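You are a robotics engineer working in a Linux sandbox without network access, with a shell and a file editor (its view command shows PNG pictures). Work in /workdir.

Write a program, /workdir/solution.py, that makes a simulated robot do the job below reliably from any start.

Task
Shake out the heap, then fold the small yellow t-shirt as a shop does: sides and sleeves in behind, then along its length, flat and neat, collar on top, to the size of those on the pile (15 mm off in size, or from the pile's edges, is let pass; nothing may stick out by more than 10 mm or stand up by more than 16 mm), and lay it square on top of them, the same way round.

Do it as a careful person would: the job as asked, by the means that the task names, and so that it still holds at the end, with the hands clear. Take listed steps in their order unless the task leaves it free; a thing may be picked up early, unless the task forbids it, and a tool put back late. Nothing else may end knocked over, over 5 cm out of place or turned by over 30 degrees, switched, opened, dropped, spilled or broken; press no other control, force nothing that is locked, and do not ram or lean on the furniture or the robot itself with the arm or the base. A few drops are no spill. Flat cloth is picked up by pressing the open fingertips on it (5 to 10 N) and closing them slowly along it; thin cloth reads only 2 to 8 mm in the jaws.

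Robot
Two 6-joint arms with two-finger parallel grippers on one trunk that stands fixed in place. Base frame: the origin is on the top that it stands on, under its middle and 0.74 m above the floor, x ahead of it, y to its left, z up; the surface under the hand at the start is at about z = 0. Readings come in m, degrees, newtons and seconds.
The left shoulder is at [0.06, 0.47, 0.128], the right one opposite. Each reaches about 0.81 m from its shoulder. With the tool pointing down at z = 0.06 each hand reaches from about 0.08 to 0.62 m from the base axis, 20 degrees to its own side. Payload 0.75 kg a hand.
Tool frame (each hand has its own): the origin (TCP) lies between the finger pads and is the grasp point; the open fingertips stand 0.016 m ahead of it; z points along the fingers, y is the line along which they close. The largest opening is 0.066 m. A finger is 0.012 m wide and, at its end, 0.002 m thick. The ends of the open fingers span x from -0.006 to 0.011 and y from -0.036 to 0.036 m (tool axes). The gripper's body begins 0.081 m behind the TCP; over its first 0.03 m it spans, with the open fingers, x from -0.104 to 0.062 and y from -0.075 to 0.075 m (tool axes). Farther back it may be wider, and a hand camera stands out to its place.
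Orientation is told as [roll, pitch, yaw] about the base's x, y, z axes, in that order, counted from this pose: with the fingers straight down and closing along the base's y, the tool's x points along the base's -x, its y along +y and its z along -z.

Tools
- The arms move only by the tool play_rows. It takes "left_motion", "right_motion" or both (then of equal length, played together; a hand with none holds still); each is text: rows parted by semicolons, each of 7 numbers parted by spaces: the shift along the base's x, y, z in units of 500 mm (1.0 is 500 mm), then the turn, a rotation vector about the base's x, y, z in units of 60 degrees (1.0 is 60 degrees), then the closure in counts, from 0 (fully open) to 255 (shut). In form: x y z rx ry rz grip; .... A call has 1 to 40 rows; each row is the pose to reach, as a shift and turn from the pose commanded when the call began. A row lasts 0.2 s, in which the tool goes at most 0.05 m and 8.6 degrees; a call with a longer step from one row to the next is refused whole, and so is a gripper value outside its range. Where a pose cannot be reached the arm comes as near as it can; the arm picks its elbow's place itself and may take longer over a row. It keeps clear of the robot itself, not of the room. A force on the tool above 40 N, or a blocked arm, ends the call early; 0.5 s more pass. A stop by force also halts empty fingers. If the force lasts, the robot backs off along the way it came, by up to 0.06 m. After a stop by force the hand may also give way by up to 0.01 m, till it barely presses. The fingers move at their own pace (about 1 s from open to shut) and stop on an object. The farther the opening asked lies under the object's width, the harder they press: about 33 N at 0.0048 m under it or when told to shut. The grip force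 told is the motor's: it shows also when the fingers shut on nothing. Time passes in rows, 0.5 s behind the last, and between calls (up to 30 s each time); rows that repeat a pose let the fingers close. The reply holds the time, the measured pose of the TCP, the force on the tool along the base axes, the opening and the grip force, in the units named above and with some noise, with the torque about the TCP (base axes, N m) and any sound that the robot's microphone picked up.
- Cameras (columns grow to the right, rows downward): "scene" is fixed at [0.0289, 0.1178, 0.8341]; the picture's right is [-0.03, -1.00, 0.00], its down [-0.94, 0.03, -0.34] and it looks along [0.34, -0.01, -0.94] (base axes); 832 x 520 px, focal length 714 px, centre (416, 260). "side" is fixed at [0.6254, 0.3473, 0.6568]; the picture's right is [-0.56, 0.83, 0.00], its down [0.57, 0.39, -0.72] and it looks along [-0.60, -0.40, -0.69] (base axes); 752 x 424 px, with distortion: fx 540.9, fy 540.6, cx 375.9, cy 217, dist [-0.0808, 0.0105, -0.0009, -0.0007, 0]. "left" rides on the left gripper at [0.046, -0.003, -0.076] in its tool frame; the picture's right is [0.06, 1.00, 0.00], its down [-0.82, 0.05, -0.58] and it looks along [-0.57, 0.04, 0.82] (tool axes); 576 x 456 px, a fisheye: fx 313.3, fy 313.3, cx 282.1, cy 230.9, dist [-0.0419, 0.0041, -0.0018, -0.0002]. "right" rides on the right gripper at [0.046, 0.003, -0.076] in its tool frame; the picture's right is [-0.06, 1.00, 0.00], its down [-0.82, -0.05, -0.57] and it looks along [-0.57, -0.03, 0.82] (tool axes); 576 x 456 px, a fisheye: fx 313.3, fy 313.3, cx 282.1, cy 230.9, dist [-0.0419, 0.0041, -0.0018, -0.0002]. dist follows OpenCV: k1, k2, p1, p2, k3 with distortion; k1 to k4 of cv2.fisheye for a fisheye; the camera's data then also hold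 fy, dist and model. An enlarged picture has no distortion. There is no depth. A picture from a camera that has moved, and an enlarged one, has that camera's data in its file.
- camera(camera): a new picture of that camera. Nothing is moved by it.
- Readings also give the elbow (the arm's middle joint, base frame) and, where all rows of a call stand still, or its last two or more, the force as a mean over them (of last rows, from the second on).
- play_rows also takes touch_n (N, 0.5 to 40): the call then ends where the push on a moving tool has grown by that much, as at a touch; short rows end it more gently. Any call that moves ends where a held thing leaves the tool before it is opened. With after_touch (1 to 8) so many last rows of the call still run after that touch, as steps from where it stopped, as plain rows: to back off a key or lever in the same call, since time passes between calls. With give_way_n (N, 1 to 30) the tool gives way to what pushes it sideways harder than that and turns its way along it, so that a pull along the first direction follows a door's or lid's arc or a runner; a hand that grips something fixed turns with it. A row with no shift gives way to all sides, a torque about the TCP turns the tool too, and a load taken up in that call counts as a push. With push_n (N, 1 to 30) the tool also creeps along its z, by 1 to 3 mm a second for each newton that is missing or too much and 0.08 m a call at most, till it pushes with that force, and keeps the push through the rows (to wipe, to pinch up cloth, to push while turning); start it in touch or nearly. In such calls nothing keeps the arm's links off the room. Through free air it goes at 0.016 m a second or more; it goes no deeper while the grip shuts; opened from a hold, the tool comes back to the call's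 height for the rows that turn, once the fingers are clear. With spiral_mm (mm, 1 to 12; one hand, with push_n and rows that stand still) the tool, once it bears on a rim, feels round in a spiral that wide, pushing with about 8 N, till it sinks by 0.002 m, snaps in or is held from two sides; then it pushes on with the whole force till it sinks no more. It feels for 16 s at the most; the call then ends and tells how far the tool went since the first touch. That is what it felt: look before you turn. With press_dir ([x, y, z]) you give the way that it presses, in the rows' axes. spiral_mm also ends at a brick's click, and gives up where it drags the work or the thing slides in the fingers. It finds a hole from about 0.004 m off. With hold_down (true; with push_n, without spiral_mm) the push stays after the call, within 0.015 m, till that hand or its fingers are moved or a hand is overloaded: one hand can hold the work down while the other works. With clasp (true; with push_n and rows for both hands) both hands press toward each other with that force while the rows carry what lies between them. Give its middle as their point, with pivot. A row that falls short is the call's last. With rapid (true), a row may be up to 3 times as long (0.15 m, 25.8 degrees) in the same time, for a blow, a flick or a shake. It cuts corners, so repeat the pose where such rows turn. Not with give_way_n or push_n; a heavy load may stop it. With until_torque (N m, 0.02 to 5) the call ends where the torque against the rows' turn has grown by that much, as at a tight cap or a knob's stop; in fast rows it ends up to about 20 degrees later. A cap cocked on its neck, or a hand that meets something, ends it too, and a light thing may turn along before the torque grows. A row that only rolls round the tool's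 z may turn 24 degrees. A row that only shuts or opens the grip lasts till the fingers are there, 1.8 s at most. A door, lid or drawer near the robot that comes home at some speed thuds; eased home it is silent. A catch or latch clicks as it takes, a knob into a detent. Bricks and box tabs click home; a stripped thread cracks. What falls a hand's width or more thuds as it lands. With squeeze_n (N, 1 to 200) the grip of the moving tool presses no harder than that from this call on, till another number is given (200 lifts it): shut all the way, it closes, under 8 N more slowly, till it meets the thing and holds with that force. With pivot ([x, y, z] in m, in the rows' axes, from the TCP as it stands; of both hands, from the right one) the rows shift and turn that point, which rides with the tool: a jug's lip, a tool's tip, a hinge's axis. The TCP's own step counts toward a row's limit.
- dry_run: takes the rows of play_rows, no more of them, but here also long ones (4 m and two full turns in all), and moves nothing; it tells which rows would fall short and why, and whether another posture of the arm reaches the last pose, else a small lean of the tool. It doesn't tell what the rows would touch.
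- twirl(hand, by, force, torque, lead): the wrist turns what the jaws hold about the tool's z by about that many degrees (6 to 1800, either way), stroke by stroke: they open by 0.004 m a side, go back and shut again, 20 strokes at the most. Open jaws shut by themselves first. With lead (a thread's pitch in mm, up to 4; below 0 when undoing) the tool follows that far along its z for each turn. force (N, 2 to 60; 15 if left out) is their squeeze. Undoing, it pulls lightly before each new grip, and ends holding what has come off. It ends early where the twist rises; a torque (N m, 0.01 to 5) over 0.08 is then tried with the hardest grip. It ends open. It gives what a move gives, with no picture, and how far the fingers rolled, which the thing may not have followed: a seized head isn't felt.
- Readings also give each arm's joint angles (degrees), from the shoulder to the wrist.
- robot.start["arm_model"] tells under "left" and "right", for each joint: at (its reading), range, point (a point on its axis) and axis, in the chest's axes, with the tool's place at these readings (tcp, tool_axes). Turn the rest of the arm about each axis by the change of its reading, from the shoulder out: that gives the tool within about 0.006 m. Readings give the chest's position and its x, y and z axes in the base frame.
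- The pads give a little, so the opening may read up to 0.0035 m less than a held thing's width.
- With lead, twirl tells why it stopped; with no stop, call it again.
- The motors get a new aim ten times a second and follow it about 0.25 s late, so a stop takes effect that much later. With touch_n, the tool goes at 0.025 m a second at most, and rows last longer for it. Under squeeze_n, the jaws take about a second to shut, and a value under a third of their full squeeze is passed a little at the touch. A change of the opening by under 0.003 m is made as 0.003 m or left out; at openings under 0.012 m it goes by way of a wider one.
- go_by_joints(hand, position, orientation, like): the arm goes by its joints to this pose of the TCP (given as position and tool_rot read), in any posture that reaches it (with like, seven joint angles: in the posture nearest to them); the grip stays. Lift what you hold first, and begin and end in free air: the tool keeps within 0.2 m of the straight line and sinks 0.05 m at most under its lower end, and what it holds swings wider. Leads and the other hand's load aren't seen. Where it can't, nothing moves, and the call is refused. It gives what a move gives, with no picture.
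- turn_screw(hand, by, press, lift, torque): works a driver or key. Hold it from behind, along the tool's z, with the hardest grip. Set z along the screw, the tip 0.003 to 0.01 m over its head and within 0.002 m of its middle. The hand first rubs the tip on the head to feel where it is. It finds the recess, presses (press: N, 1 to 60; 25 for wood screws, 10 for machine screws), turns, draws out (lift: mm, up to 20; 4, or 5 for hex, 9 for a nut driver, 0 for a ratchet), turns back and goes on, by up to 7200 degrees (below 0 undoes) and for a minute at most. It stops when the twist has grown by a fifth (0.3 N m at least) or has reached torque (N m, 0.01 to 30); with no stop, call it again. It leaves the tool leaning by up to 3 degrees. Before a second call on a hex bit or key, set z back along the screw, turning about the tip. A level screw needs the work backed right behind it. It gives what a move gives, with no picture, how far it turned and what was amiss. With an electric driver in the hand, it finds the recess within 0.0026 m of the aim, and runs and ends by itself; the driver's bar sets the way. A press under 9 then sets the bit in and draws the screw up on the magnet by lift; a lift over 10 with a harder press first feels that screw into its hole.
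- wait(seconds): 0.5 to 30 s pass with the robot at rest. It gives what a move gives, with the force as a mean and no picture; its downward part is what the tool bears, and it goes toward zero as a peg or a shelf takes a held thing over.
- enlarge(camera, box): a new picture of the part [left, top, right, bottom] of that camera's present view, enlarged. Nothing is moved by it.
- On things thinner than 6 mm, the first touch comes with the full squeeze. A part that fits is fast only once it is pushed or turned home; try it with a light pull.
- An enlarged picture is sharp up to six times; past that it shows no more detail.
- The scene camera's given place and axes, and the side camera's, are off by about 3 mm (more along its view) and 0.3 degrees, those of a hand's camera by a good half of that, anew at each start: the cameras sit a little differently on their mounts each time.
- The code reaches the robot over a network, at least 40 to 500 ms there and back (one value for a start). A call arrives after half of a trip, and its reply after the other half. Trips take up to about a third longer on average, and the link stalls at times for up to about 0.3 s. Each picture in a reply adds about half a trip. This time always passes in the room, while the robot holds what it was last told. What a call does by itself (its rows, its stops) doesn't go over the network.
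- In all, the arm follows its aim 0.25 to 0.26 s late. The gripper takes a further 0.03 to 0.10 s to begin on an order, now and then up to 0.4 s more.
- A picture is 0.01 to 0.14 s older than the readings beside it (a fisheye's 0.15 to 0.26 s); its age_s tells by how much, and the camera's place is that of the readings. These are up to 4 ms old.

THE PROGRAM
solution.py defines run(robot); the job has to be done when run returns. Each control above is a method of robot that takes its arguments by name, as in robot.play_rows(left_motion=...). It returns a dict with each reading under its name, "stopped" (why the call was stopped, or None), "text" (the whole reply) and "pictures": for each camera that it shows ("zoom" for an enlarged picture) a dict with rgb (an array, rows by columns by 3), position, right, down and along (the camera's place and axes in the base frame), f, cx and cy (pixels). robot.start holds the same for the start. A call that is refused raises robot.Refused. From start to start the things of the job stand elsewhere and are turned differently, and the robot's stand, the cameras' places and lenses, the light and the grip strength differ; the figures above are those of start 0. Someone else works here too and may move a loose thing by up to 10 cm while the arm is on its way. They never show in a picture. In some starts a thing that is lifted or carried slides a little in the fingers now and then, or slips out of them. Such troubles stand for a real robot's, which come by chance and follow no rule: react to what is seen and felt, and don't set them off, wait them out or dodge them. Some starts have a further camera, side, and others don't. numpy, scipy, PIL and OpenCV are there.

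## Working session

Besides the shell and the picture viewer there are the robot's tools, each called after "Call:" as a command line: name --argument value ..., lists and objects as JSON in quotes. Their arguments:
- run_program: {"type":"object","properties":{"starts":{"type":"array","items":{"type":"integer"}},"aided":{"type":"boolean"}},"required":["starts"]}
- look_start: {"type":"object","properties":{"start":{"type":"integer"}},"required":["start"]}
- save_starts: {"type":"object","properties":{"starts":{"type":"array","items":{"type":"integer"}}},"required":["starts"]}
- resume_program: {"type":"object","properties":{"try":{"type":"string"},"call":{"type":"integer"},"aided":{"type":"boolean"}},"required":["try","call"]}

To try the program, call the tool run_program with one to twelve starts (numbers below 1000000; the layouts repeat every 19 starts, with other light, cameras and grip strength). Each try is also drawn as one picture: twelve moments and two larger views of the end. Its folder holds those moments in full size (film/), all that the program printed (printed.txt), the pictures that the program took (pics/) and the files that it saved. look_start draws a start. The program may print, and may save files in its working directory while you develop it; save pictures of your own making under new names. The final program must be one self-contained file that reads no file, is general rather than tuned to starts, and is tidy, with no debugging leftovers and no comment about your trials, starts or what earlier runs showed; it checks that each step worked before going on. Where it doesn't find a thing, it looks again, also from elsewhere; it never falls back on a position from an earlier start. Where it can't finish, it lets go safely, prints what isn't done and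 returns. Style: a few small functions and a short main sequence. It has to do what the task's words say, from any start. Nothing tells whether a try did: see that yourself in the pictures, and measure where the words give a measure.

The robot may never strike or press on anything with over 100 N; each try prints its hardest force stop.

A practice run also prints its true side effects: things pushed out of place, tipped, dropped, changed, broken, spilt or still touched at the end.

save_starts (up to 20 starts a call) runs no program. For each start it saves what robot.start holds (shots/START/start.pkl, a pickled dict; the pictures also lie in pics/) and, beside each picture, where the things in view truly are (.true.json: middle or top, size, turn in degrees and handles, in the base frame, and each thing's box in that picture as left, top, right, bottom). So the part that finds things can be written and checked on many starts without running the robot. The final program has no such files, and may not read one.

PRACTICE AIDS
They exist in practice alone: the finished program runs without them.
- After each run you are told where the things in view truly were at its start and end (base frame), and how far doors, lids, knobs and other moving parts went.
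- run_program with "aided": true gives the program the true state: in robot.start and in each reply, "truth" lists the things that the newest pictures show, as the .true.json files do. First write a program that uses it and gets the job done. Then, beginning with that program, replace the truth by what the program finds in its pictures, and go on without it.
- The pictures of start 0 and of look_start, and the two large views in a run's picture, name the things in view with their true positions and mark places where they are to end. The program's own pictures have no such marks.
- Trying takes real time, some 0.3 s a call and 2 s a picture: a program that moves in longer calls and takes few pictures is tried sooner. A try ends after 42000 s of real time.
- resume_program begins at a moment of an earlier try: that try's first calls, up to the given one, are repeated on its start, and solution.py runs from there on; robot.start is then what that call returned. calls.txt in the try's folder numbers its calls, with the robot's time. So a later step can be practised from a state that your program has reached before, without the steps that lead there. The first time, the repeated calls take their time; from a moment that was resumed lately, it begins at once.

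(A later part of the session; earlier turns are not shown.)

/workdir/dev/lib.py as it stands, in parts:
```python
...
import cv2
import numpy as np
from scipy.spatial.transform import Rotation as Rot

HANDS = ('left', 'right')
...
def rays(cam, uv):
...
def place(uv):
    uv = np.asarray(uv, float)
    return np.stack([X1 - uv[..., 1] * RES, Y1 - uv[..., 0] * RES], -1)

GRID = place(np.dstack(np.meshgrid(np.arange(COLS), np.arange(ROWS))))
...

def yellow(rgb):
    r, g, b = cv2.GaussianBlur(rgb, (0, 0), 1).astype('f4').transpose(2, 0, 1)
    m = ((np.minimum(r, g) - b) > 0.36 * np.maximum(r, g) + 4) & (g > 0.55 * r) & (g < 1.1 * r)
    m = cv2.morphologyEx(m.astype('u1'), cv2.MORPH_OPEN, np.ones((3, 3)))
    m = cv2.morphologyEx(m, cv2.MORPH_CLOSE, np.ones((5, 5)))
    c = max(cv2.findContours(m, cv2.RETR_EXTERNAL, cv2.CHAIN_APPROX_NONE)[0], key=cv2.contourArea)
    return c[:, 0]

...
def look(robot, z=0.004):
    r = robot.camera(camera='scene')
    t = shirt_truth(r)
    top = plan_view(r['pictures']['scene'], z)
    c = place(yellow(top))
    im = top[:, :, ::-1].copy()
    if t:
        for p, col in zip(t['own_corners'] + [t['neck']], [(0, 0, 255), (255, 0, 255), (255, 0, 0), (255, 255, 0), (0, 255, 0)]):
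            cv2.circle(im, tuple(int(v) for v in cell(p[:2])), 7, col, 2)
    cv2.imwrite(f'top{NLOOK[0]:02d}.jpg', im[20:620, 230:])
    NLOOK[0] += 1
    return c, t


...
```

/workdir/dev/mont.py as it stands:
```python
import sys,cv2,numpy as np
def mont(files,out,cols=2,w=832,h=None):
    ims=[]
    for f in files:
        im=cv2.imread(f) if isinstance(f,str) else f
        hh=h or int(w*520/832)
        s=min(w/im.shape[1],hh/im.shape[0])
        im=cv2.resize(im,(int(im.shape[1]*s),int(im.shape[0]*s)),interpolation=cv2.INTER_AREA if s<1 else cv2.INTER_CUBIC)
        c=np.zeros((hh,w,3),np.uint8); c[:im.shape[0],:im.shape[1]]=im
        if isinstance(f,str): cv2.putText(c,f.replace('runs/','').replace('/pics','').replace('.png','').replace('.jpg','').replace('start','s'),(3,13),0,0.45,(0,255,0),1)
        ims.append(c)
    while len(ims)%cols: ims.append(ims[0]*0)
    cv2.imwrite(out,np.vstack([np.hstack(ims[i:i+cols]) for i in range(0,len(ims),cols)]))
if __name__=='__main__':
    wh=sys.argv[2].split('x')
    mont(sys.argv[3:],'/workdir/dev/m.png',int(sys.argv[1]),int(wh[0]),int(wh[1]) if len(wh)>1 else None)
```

```bash
cd /workdir; grep -A1 empty runs/007_start0/log.txt; for d in runs/007*; do echo $d $(grep real $d/log.txt | tail -1); grep -E "TIP|GOT" $d/log.txt | sed -E 's/TIP \[[^]]*\]//; s/, /,/g; s/ +/ /g' | paste - - ; done
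```

```text
[5.7s real 3] empty (1 rows)
     right cmd [ 0.2  -0.28  0.2 ] err mm [ 0.3  0.3 -3.3] F [1.7, 3.4, 1.5] w 0.0 25.7
runs/007_start0 [44.8s real 480] shake (11 rows) left hand out of reach, approached as far as the arm can: row 1 (row 1: the arm can't take that pose from this posture; short by 0.106 m and 0.0 degrees)
 0.72 hem1[4,8,-8] held sl0[11,-17,8] L 0.427	 GOT 0.0014 hem1[3,25,-25] span 0.405 miss [ 0.003 -0.006 -0.002]
 3.19 sl1[-47,48,57] held hem1[-1,26,-10] L 0.377	 GOT 0.0024 sl0[-10,16,22] span 0.384 miss [ 0.001 0.002 -0.029]
runs/007_start1 [123.0s real 1379] (1 rows)
 1.1 sl1[9,-26,13] held sl0[7,-45,-43] L 0.434	 GOT 0.0 sl1[49,52,19] span 0.443 miss [-0.043 -0.081 -0.03 ]
 1.2 hem1[-6,-23,25] held sl0[6,-45,-43] L 0.437	 GOT 0.0 sl1[76,88,49] span 0.48 miss [-0.084 -0.155 -0.061]
 1.28 hem1[-15,-69,3] held sl0[6,-45,-43] L 0.425	 GOT 0.0 sl1[112,136,61] span 0.509 miss [-0.131 -0.252 -0.095]
 1.24 hem1[-8,-81,19] held sl0[6,-44,-44] L 0.444	 GOT 0.0 sl1[77,172,18] span 0.473 miss [-0.09 -0.3 -0.035]
 0.78 sl1[54,109,1] held sl0[6,-45,-44] L 0.436	 GOT 0.0 sl1[140,398,4] span 0.595 miss [-0.09 -0.295 -0.028]
 0.77 sl1[55,112,0] held sl0[5,-45,-43] L 0.437	 GOT 0.0 sl1[141,404,4] span 0.598 miss [-0.09 -0.296 -0.028]
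 0.78 sl1[53,108,0] held sl0[6,-45,-43] L 0.436	 GOT 0.0 sl1[139,400,3] span 0.595 miss [-0.089 -0.297 -0.028]
runs/007_start11 [124.1s real 1336] (1 rows)
 1.0 sl1[-8,-1,3] held sl0[70,-24,-29] L 0.418	 GOT 0.0021 sl1[5,4,-3] span 0.41 miss [-0. -0.002 -0.015]
 0.8 sl0[-9,23,26] held sl1[5,4,4] L 0.427	 GOT 0.0 sl0[-9,25,11] span 0.412 miss [ 0.007 0.009 -0.009]
 0.81 sl0[-7,26,23] held sl1[5,5,4] L 0.428	 GOT 0.0 sl0[-8,27,7] span 0.411 miss [ 0.004 0.01 -0.007]
 0.83 sl0[-7,23,20] held sl1[6,4,4] L 0.428	 GOT 0.0 sl0[-6,24,8] span 0.413 miss [ 0.006 0.01 -0.009]
 0.79 sl0[-9,19,21] held sl1[6,5,5] L 0.428	 GOT 0.0 sl0[-6,23,9] span 0.415 miss [ 0.003 0.008 -0.011]
 0.8 sl0[-5,21,21] held sl1[5,5,4] L 0.43	 GOT 0.0 sl0[-5,22,7] span 0.413 miss [ 0.005 0.011 -0.007]
 0.8 sl0[-9,22,20] held sl1[5,5,4] L 0.428	 GOT 0.0 sl0[-7,24,6] span 0.412 miss [ 0.006 0.01 -0.008]
runs/007_start13 [121.4s real 1391] (1 rows)
 1.04 sl1[0,-12,2] held sl0[14,-28,-27] L 0.397	 GOT 0.0019 sl1[13,21,-3] span 0.391 miss [-0. -0.003 -0.017]
 1.11 hem0[-5,36,6] held sl1[14,23,-4] L 0.44	 GOT 0.0 hem0[45,-56,0] span 0.442 miss [-0.054 0.1 -0.019]
 1.05 hem0[-3,28,-1] held sl1[14,23,-4] L 0.436	 GOT 0.0 hem0[48,-65,3] span 0.449 miss [-0.055 0.1 -0.028]
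 1.04 hem0[-2,27,-1] held sl1[14,22,-5] L 0.437	 GOT 0.0 hem0[46,-67,2] span 0.449 miss [-0.052 0.101 -0.027]
 1.04 hem0[-2,27,-1] held sl1[14,23,-4] L 0.436	 GOT 0.0 hem0[46,-66,2] span 0.448 miss [-0.053 0.1 -0.027]
 1.05 hem0[-4,32,-1] held sl1[15,23,-4] L 0.437	 GOT 0.0 hem0[46,-62,3] span 0.448 miss [-0.054 0.101 -0.028]
 1.05 hem0[-2,28,0] held sl1[15,23,-4] L 0.438	 GOT 0.0 hem0[47,-65,3] span 0.449 miss [-0.053 0.101 -0.027]
runs/007_start16 [114.6s real 1268] (1 rows)
 1.04 sl1[-1,-31,4] held sl0[34,-58,-24] L 0.412	 GOT 0.0 hem1[-22,6,16] span 0.403 miss [-0.001 -0.003 -0.015]
 0.97 sl1[11,-18,6] held sl0[31,-58,-24] L 0.413	 GOT 0.0 sl1[0,-30,-2] span 0.404 miss [-0. -0.004 -0.014]
 0.94 sl1[15,-13,7] held sl0[31,-58,-24] L 0.414	 GOT 0.0 sl1[3,-24,-3] span 0.404 miss [-0. -0.002 -0.013]
 0.98 sl1[9,-23,6] held sl0[31,-58,-24] L 0.413	 GOT 0.0 sl1[-5,-34,-3] span 0.403 miss [-0.001 -0.003 -0.014]
 0.91 sl1[13,-16,6] held sl0[31,-59,-25] L 0.414	 GOT 0.0 sl1[6,-21,-4] span 0.403 miss [-0.001 -0.004 -0.014]
 0.91 sl1[17,-12,6] held sl0[31,-59,-25] L 0.414	 GOT 0.0 sl1[6,-21,-3] span 0.404 miss [-0.002 -0.003 -0.014]
 0.92 sl1[13,-16,6] held sl0[31,-58,-24] L 0.414	 GOT 0.0 sl1[3,-26,-4] span 0.402 miss [-0.002 -0.003 -0.012]
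runs/007_start2 [110.3s real 1272] (1 rows)
 0.84 sl1[27,-6,7] held sl0[8,-28,5] L 0.259	 GOT 0.0 sl1[-16,8,17] span 0.262 miss [ 0.035 -0.017 -0.034]
 0.89 sl1[28,-4,11] held sl0[8,-27,5] L 0.263	 GOT 0.0 sl1[-11,9,23] span 0.268 miss [ 0.033 -0.018 -0.036]
 0.9 sl1[27,-1,11] held sl0[8,-27,5] L 0.263	 GOT 0.0 sl1[-10,9,19] span 0.265 miss [ 0.032 -0.017 -0.032]
 0.89 sl1[27,-2,12] held sl0[8,-28,6] L 0.265	 GOT 0.0 sl1[-12,7,25] span 0.27 miss [ 0.035 -0.017 -0.036]
 0.88 sl1[28,-2,11] held sl0[8,-28,6] L 0.263	 GOT 0.0 sl1[-7,5,17] span 0.263 miss [ 0.033 -0.016 -0.03 ]
 0.88 sl1[28,0,12] held sl0[9,-28,5] L 0.264	 GOT 0.0 sl1[-10,12,23] span 0.268 miss [ 0.033 -0.018 -0.035]
 0.88 sl1[28,-1,10] held sl0[8,-29,5] L 0.263	 GOT 0.0 sl1[-9,9,17] span 0.263 miss [ 0.032 -0.015 -0.031]
runs/007_start3 [107.7s real 1175] (1 rows) stops so far: 1
 1.16 hem0[17,-3,6] held sl0[20,-8,2] L 0.235	 GOT 0.0022 hem0[7,-8,-7] span 0.223 miss [ 0.002 -0.003 -0.011]
 1.86 sl1[29,82,-45] held hem0[2,-5,-5] L 0.368	 GOT 0.0 sl1[52,-80,-11] span 0.403 miss [-0.027 0.174 -0.058]
 1.08 sl1[-2,23,3] held hem0[3,-4,-5] L 0.404	 GOT 0.0 sl1[23,-139,44] span 0.465 miss [-0.029 0.173 -0.064]
 1.71 sl1[24,121,-67] held hem0[3,-4,-5] L 0.359	 GOT 0.0 sl1[83,-137,21] span 0.453 miss [-0.063 0.268 -0.112]
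 1.02 sl1[2,9,12] held hem0[3,-4,-5] L 0.411	 GOT 0.0 neck[71,-234,143] span 0.547 miss [-0.031 0.298 -0.081]
 1.06 sl1[-1,23,9] held hem0[3,-4,-5] L 0.409	 GOT 0.0 neck[65,-216,140] span 0.535 miss [-0.03 0.3 -0.08]
 1.06 sl1[-3,26,9] held hem0[3,-4,-5] L 0.41	 GOT 0.0 neck[60,-203,141] span 0.529 miss [-0.027 0.29 -0.08 ]
runs/007_start5 [111.4s real 1370] (1 rows)
 1.19 sl1[15,-1,-2] held sl0[-10,-17,-40] L 0.396	 GOT 0.0 hem1[-28,66,16] span 0.402 miss [-0.04 -0.086 -0.03 ]
 1.23 sl1[13,-25,-6] held sl0[-10,-18,-40] L 0.396	 GOT 0.0 hem1[16,132,44] span 0.446 miss [-0.084 -0.177 -0.063]
 1.2 sl1[10,-41,-9] held sl0[-10,-18,-39] L 0.396	 GOT 0.0 hem1[48,179,77] span 0.496 miss [-0.118 -0.239 -0.099]
 1.28 sl1[-1,-90,-1] held sl0[-9,-18,-40] L 0.418	 GOT 0.0 hem1[0,169,60] span 0.468 miss [-0.081 -0.28 -0.075]
 1.08 sl1[30,-3,14] held sl0[-11,-18,-40] L 0.413	 GOT 0.0 hem1[28,262,73] span 0.517 miss [-0.082 -0.278 -0.07 ]
 1.1 sl1[29,-11,14] held sl0[-12,-19,-39] L 0.413	 GOT 0.0 hem1[29,252,72] span 0.512 miss [-0.082 -0.277 -0.071]
 1.08 sl1[31,1,16] held sl0[-11,-19,-39] L 0.414	 GOT 0.0 hem1[29,266,72] span 0.519 miss [-0.081 -0.28 -0.07 ]
runs/007_start6 [152.7s real 1693] (1 rows) stops so far: 1, the hardest at 44 N
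 1.27 sl0[-23,-32,-10] held neck[27,19,-199] L 0.26	 GOT 0.001 hem0[-17,-8,33] span 0.243 miss [ 0.001 -0.001 -0.004]
 1.38 sl0[-20,-24,-11] held neck[30,1,-208] L 0.258	 GOT 0.0014 hem0[-6,-1,19] span 0.242 miss [ 0. -0. -0.005]
 0.35 sl1[11,60,70] held hem0[-33,-51,-552] L 0.644	 GOT 0.008 neck[55,8,-35] span 0.542 miss [-0.107 0.022 0.081]
 1.24 sl1[-4,-47,-5] held neck[17,-46,-112] L 0.21	 GOT 0.0 sl1[-1,-15,4] span 0.191 miss [-0.002 -0. -0.002]
 1.28 sl1[-6,-49,-5] held neck[18,-46,-122] L 0.217	 GOT 0.0 sl1[-4,-22,5] span 0.197 miss [-0.004 -0.001 -0.001]
 1.28 sl1[-5,-55,-7] held neck[21,-44,-124] L 0.219	 GOT 0.0 sl1[1,-14,5] span 0.201 miss [-0.003 -0.001 -0.002]
 1.24 sl1[-4,-45,-5] held neck[18,-49,-124] L 0.221	 GOT 0.0 sl1[-3,-20,2] span 0.201 miss [-0.002 -0.002 -0.002]
runs/007_start7 [116.5s real 1382] off (10 rows)
 0.9 sl1[13,30,15] held sl0[1,-16,-17] L 0.256	 GOT 0.0016 sl1[11,18,0] span 0.24 miss [-0. 0.001 -0.008]
 1.05 sl0[4,-26,3] held sl1[5,8,2] L 0.408	 GOT 0.0 hem0[0,-11,18] span 0.401 miss [-0. 0.001 -0.015]
 1.15 sl0[1,-5,3] held sl1[6,7,2] L 0.409	 GOT 0.002 sl0[8,-9,2] span 0.403 miss [ 0. 0.001 -0.017]
 0.8 sl1[13,11,-82] held sl0[5,-10,9] L 0.317	 GOT 0.0043 sl1[-7,-1,-75] span 0.308 miss [ 0.007 -0.006 -0.015]
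 1.0 hem0[0,-11,-5] held sl1[2,-2,-69] L 0.321	 GOT 0.0023 hem0[6,-6,-9] span 0.312 miss [ 0.011 0.007 -0.016]
 0.75 sl1[-6,10,-41] held hem0[4,-9,-5] L 0.386	 GOT 0.0023 sl1[1,1,-51] span 0.375 miss [ 0.006 -0.008 -0.014]
runs/007_start8 [128.8s real 1546] (1 rows)
 0.71 sl1[27,10,-5] held sl0[10,-22,-35] L 0.365	 GOT 0.0 sl1[25,2,-18] span 0.351 miss [ 0.001 -0.001 -0.011]
 0.72 sl1[29,10,-6] held sl0[10,-22,-34] L 0.365	 GOT 0.0 sl1[25,4,-17] span 0.353 miss [ 0. -0. -0.012]
 0.75 sl1[27,7,-5] held sl0[8,-21,-36] L 0.366	 GOT 0.0 sl1[24,3,-17] span 0.353 miss [ 0.001 -0. -0.011]
 0.72 sl1[27,8,-6] held sl0[8,-21,-35] L 0.366	 GOT 0.0 sl1[24,4,-19] span 0.353 miss [ 0.001 -0.002 -0.011]
 0.72 sl1[27,9,-5] held sl0[8,-21,-36] L 0.367	 GOT 0.0 sl1[25,2,-19] span 0.353 miss [ 0.001 0. -0.01 ]
 0.73 sl1[27,7,-6] held sl0[8,-22,-36] L 0.367	 GOT 0.0 sl1[25,3,-18] span 0.354 miss [-0.001 -0.002 -0.012]
 0.74 sl1[27,11,-6] held sl0[7,-21,-36] L 0.368	 GOT 0.0 sl1[25,3,-18] span 0.355 miss [-0.001 -0.001 -0.012]
runs/007_start9 [135.0s real 1835] off (11 rows) right hand out of reach, approached as far as the arm can: row 4 (row 4: the arm is stretched; short by 0.031 m and 0.0 degrees) stops so far: 4, the hardest at 49 N
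 1.08 sl1[4,-8,-5] held sl0[6,-17,-2] L 0.245	 GOT 0.002 sl1[0,-20,-14] span 0.23 miss [ 0.003 -0.002 -0.009]
 0.99 hem0[-3,-5,-6] held sl1[1,-17,-17] L 0.379	 GOT 0.0018 hem0[-5,6,-20] span 0.367 miss [ 0.005 0.006 -0.012]
 -0.55 hem1[-2,12,-40] held hem0[0,2,-17] L 0.137	 GOT 0.0034 hem0[-1,-74,47] span 0.099 miss [0.046 0.046 0.052]
 0.12 hem0[-72,-27,64] held hem1[-36,39,-82] L 0.087	 GOT 0.0 hem0[-12,-19,-80] span 0.166 miss [ 0.021 -0.056 0.087]
 0.14 hem0[-16,-50,-40] held hem0[70,-26,-18] L 0.092	 GOT 0.0 hem0[-60,55,-185] span 0.217 miss [-0.005 -0.072 0.107]
 0.4 hem0[34,-19,-16] held hem0[52,-5,-49] L 0.04	 GOT 0.0 hem0[37,57,-147] span 0.114 miss [-0.015 -0.07 0.107]
 0.42 hem0[54,-26,-57] held hem0[49,-9,-54] L 0.018	 GOT 0.0528 hem0[68,54,-193] span 0.153 miss [-0.019 -0.072 0.114]
```

```bash
cd /workdir
for s in 1 13 2 3 5 0 9 6; do echo "== $s"; grep -m2 -A1 -E "out of reach|stopped" runs/007_start$s/log.txt | cut -c1-330; done
python3 dev/mont.py 3 620x330 runs/007_start11/grab0{0,1}.jpg runs/007_start16/grab00.jpg runs/007_start8/grab00.jpg runs/007_start7/grab0{1,2,3}.jpg runs/007_start0/grab00.jpg runs/007_start9/grab01.jpg
```

```text
== 1
[30.3s real 335] in (9 rows) right hand out of reach, approached as far as the arm can: row 3 (row 3: joint 4, 6 at its end (1 is at the shoulder); short by 0.01 m and 2.0 degrees)
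     right cmd [0.3731 0.0273 0.1594] err mm [-42.5 -82.3 -38.8] F [-3.3, -3.7, 1.7] w 0.066 0.0
--
[44.3s real 529] in (10 rows) right hand out of reach, approached as far as the arm can: row 5 (row 5: joint 4, 6 at its end (1 is at the shoulder); short by 0.026 m and 1.0 degrees)
     right cmd [0.3844 0.0663 0.1609] err mm [ -82.6 -156.1  -68.8] F [-2.7, -4.7, 2.9] w 0.066 0.1
== 13
[45.2s real 522] in (9 rows) left hand out of reach, approached as far as the arm can: row 2 (row 2: joint 4, 6 at its end (1 is at the shoulder); short by 0.012 m and 2.0 degrees)
     left cmd [ 0.3723 -0.0301  0.1495] err mm [-54.2 101.2 -27.6] F [-2.8, 4.3, 2.0] w 0.0659 0.0
== 2
[26.4s real 333] near (7 rows) right hand out of reach, approached as far as the arm can: row 4 (row 4: the arm can't take that pose from this posture; short by 0.008 m and 1.0 degrees)
     right cmd [ 0.2183 -0.087   0.3183] err mm [ 32.8 -18.3 -36.3] F [0.0, 2.5, -0.1] w 0.0659 0.0
== 3
[24.0s real 290] near (6 rows) right hand out of reach, approached as far as the arm can: row 4 (row 4: the arm can't take that pose from this posture; short by 0.007 m and 2.0 degrees)
     right cmd [ 0.2952 -0.0923  0.3109] err mm [  3.7  -3.7 -21.4] F [0.4, 1.6, -2.5] w 0.066 0.0
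--
[38.3s real 514] near (6 rows) left hand out of reach, approached as far as the arm can: row 4 (row 4: joint 4, 6 at its end (1 is at the shoulder); short by 0.01 m and 3.0 degrees)
     left cmd [0.2838 0.0916 0.1638] err mm [5.8 7.2 3.7] F [1.0, 0.1, 1.2] w 0.066 0.0
== 5
[24.9s real 245] near (6 rows) right hand out of reach, approached as far as the arm can: row 4 (row 4: joint 6 at its end (1 is at the shoulder); short by 0.004 m and 1.0 degrees)
     right cmd [ 0.2984 -0.0925  0.1798] err mm [ 3.1 -3.7  0.6] F [0.9, -0.2, 1.8] w 0.0659 0.0
--
[26.4s real 272] in (10 rows) right hand out of reach, approached as far as the arm can: row 4 (row 4: joint 4, 6 at its end (1 is at the shoulder); short by 0.011 m and 1.0 degrees)
     right cmd [0.3646 0.0504 0.1966] err mm [-40.3 -86.  -38.1] F [0.6, -7.8, 0.5] w 0.0659 0.1
== 0
[21.9s real 170] near (6 rows) right hand out of reach, approached as far as the arm can: row 4 (row 4: joint 4, 6 at its end (1 is at the shoulder); short by 0.011 m and 3.0 degrees)
     right cmd [ 0.2813 -0.0913  0.1381] err mm [ 4.5 -6.5  4.1] F [1.4, -0.2, 3.4] w 0.0656 0.0
--
[39.4s real 383] in (11 rows) left hand out of reach, approached as far as the arm can: row 11 (row 11: the arm can't take that pose from this posture; short by 0.016 m and 0.0 degrees)
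     left cmd [ 0.419  -0.0784  0.2318] err mm [  1.6   2.6 -37.8] F [-0.7, 4.0, -1.8] w 0.0656 0.2
== 9
[24.1s real 255] near (6 rows) right hand out of reach, approached as far as the arm can: row 4 (row 4: the arm can't take that pose from this posture; short by 0.007 m and 2.0 degrees)
     right cmd [ 0.2901 -0.0919  0.3131] err mm [  4.7  -4.  -23.4] F [-0.6, 0.6, -3.5] w 0.0659 0.0
--
[42.6s real 566] near (6 rows) left hand out of reach, approached as far as the arm can: row 4 (row 4: the arm can't take that pose from this posture; short by 0.006 m and 2.0 degrees)
     left cmd [0.294  0.0923 0.1888] err mm [4.  4.9 0.5] F [0.1, -1.2, 2.8] w 0.0659 0.1
== 6
[67.3s real 751] near (7 rows) left hand out of reach, approached as far as the arm can: row 5 (row 5: joint 4, 6 at its end (1 is at the shoulder); short by 0.043 m and 6.0 degrees)
     left cmd [0.2333 0.0884 0.0583] err mm [24.6 12.  35.6] F [2.0, -0.4, 3.7] w 0.0655 0.0
--
[69.5s real 775] in (15 rows) stops so far: 1, the hardest at 44 N stopped in row 7 (left hand): the force on the tool passed its limit at 44 N (the readings are from after the stop); the commanded pose is now the measured one
     left cmd [ 0.4339  0.1123 -0.0368] err mm [-106.9   21.8   73.1] F [0.6, 0.7, -0.8] w 0.0655 0.1
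```

View /workdir/dev/m.png

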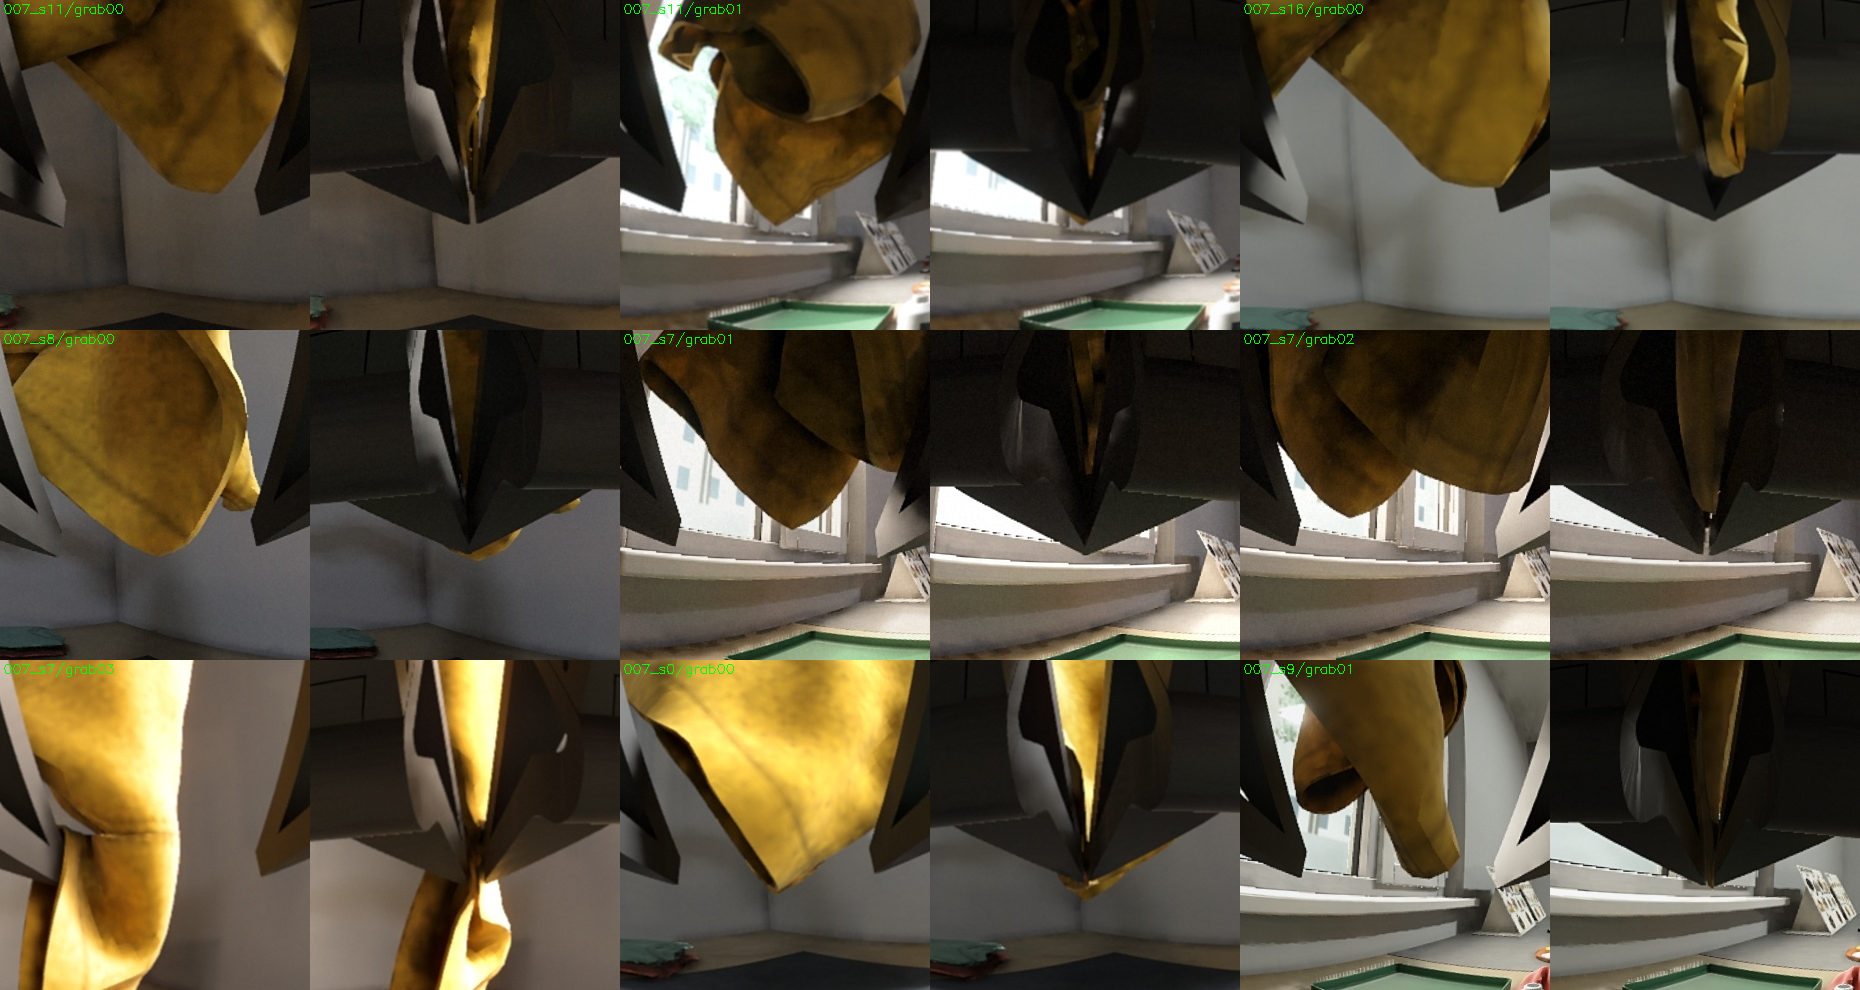

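```bash
cd /workdir
cat > dev/util.py <<'EOF'
import json,cv2,glob,numpy as np
def load(f):
    c=json.load(open(f[:-4]+'.json'))
    c={k:(np.array(v) if isinstance(v,list) else v) for k,v in c.items()}
    c['rgb']=cv2.imread(f)[:,:,::-1].copy(); return c
def pics(run,s,cam): return sorted(glob.glob(f'/workdir/runs/{run}_start{s}/pics/*_{cam}.png'))
EOF
python3 - <<'EOF'
s=open('dev/lib.py').read()
old=s[s.index('def yellow'):s.index('NLOOK =')]
s=s.replace(old,'''def yellow(rgb, plain=False):
    """plain: where the background is known to be grey"""
    r, g, b = cv2.GaussianBlur(rgb, (0, 0), 1).astype('f4').transpose(2, 0, 1)
    tint = (np.minimum(r, g) - b) / (np.maximum(r, g) + 12) * ((g > 0.45 * r) & (g < 1.1 * r))
    sure = tint > 0.38
    maybe = sure | plain & ((tint > 0.24) | (r > 240) & (tint > 0.07))
    maybe = cv2.morphologyEx(maybe.astype('u1'), cv2.MORPH_OPEN, np.ones((3, 3)))
    n, parts = cv2.connectedComponents(cv2.morphologyEx(maybe, cv2.MORPH_CLOSE, np.ones((5, 5))))
    keep = np.bincount(parts[sure], minlength=n) > np.maximum(150, 0.2 * np.bincount(parts.ravel()))
    keep[0] = False
    return ndimage.binary_fill_holes(keep[parts])

def outline(mask):
    return max(cv2.findContours(mask.astype('u1'), cv2.RETR_EXTERNAL, cv2.CHAIN_APPROX_NONE)[0], key=cv2.contourArea)[:, 0]

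ONMAT = (np.abs(GRID - [0.405, 0.085]) < [0.215, 0.24]).all(-1)
''').replace("place(yellow(top))","place(outline(yellow(top, ONMAT)))").replace("import numpy as np\n","import numpy as np\nfrom scipy import ndimage\n")
open('dev/lib.py','w').write(s)
EOF
cat > dev/t3.py <<'EOF'
from lib import *
from util import *
from mont import mont
ims=[]
for s,h,k in [(7,'right',5),(7,'right',6),(7,'left',1),(7,'left',2),(0,'left',1),(0,'left',2),(11,'left',1),(11,'left',2),(8,'right',1),(8,'right',2),(3,'left',1)]:
    c=load(pics('007',s,h)[k])
    uv=np.dstack(np.meshgrid(np.arange(576),np.arange(456)))
    d=rays(c,uv)
    m=yellow(c['rgb'],c['position'][2]+0.7*d[...,2]>0)
    im=c['rgb'][:,:,::-1].copy()
    cv2.drawContours(im,cv2.findContours(m.astype('u1'),0,1)[0],-1,(255,0,0),2)
    ims.append(im[::-1,::-1].copy())
ims.append(cv2.imread('runs/007_start7/top01.jpg'))
mont(ims,'dev/m.png',4,430,340)
EOF
python3 dev/t3.py
```

```text
(no output)
```

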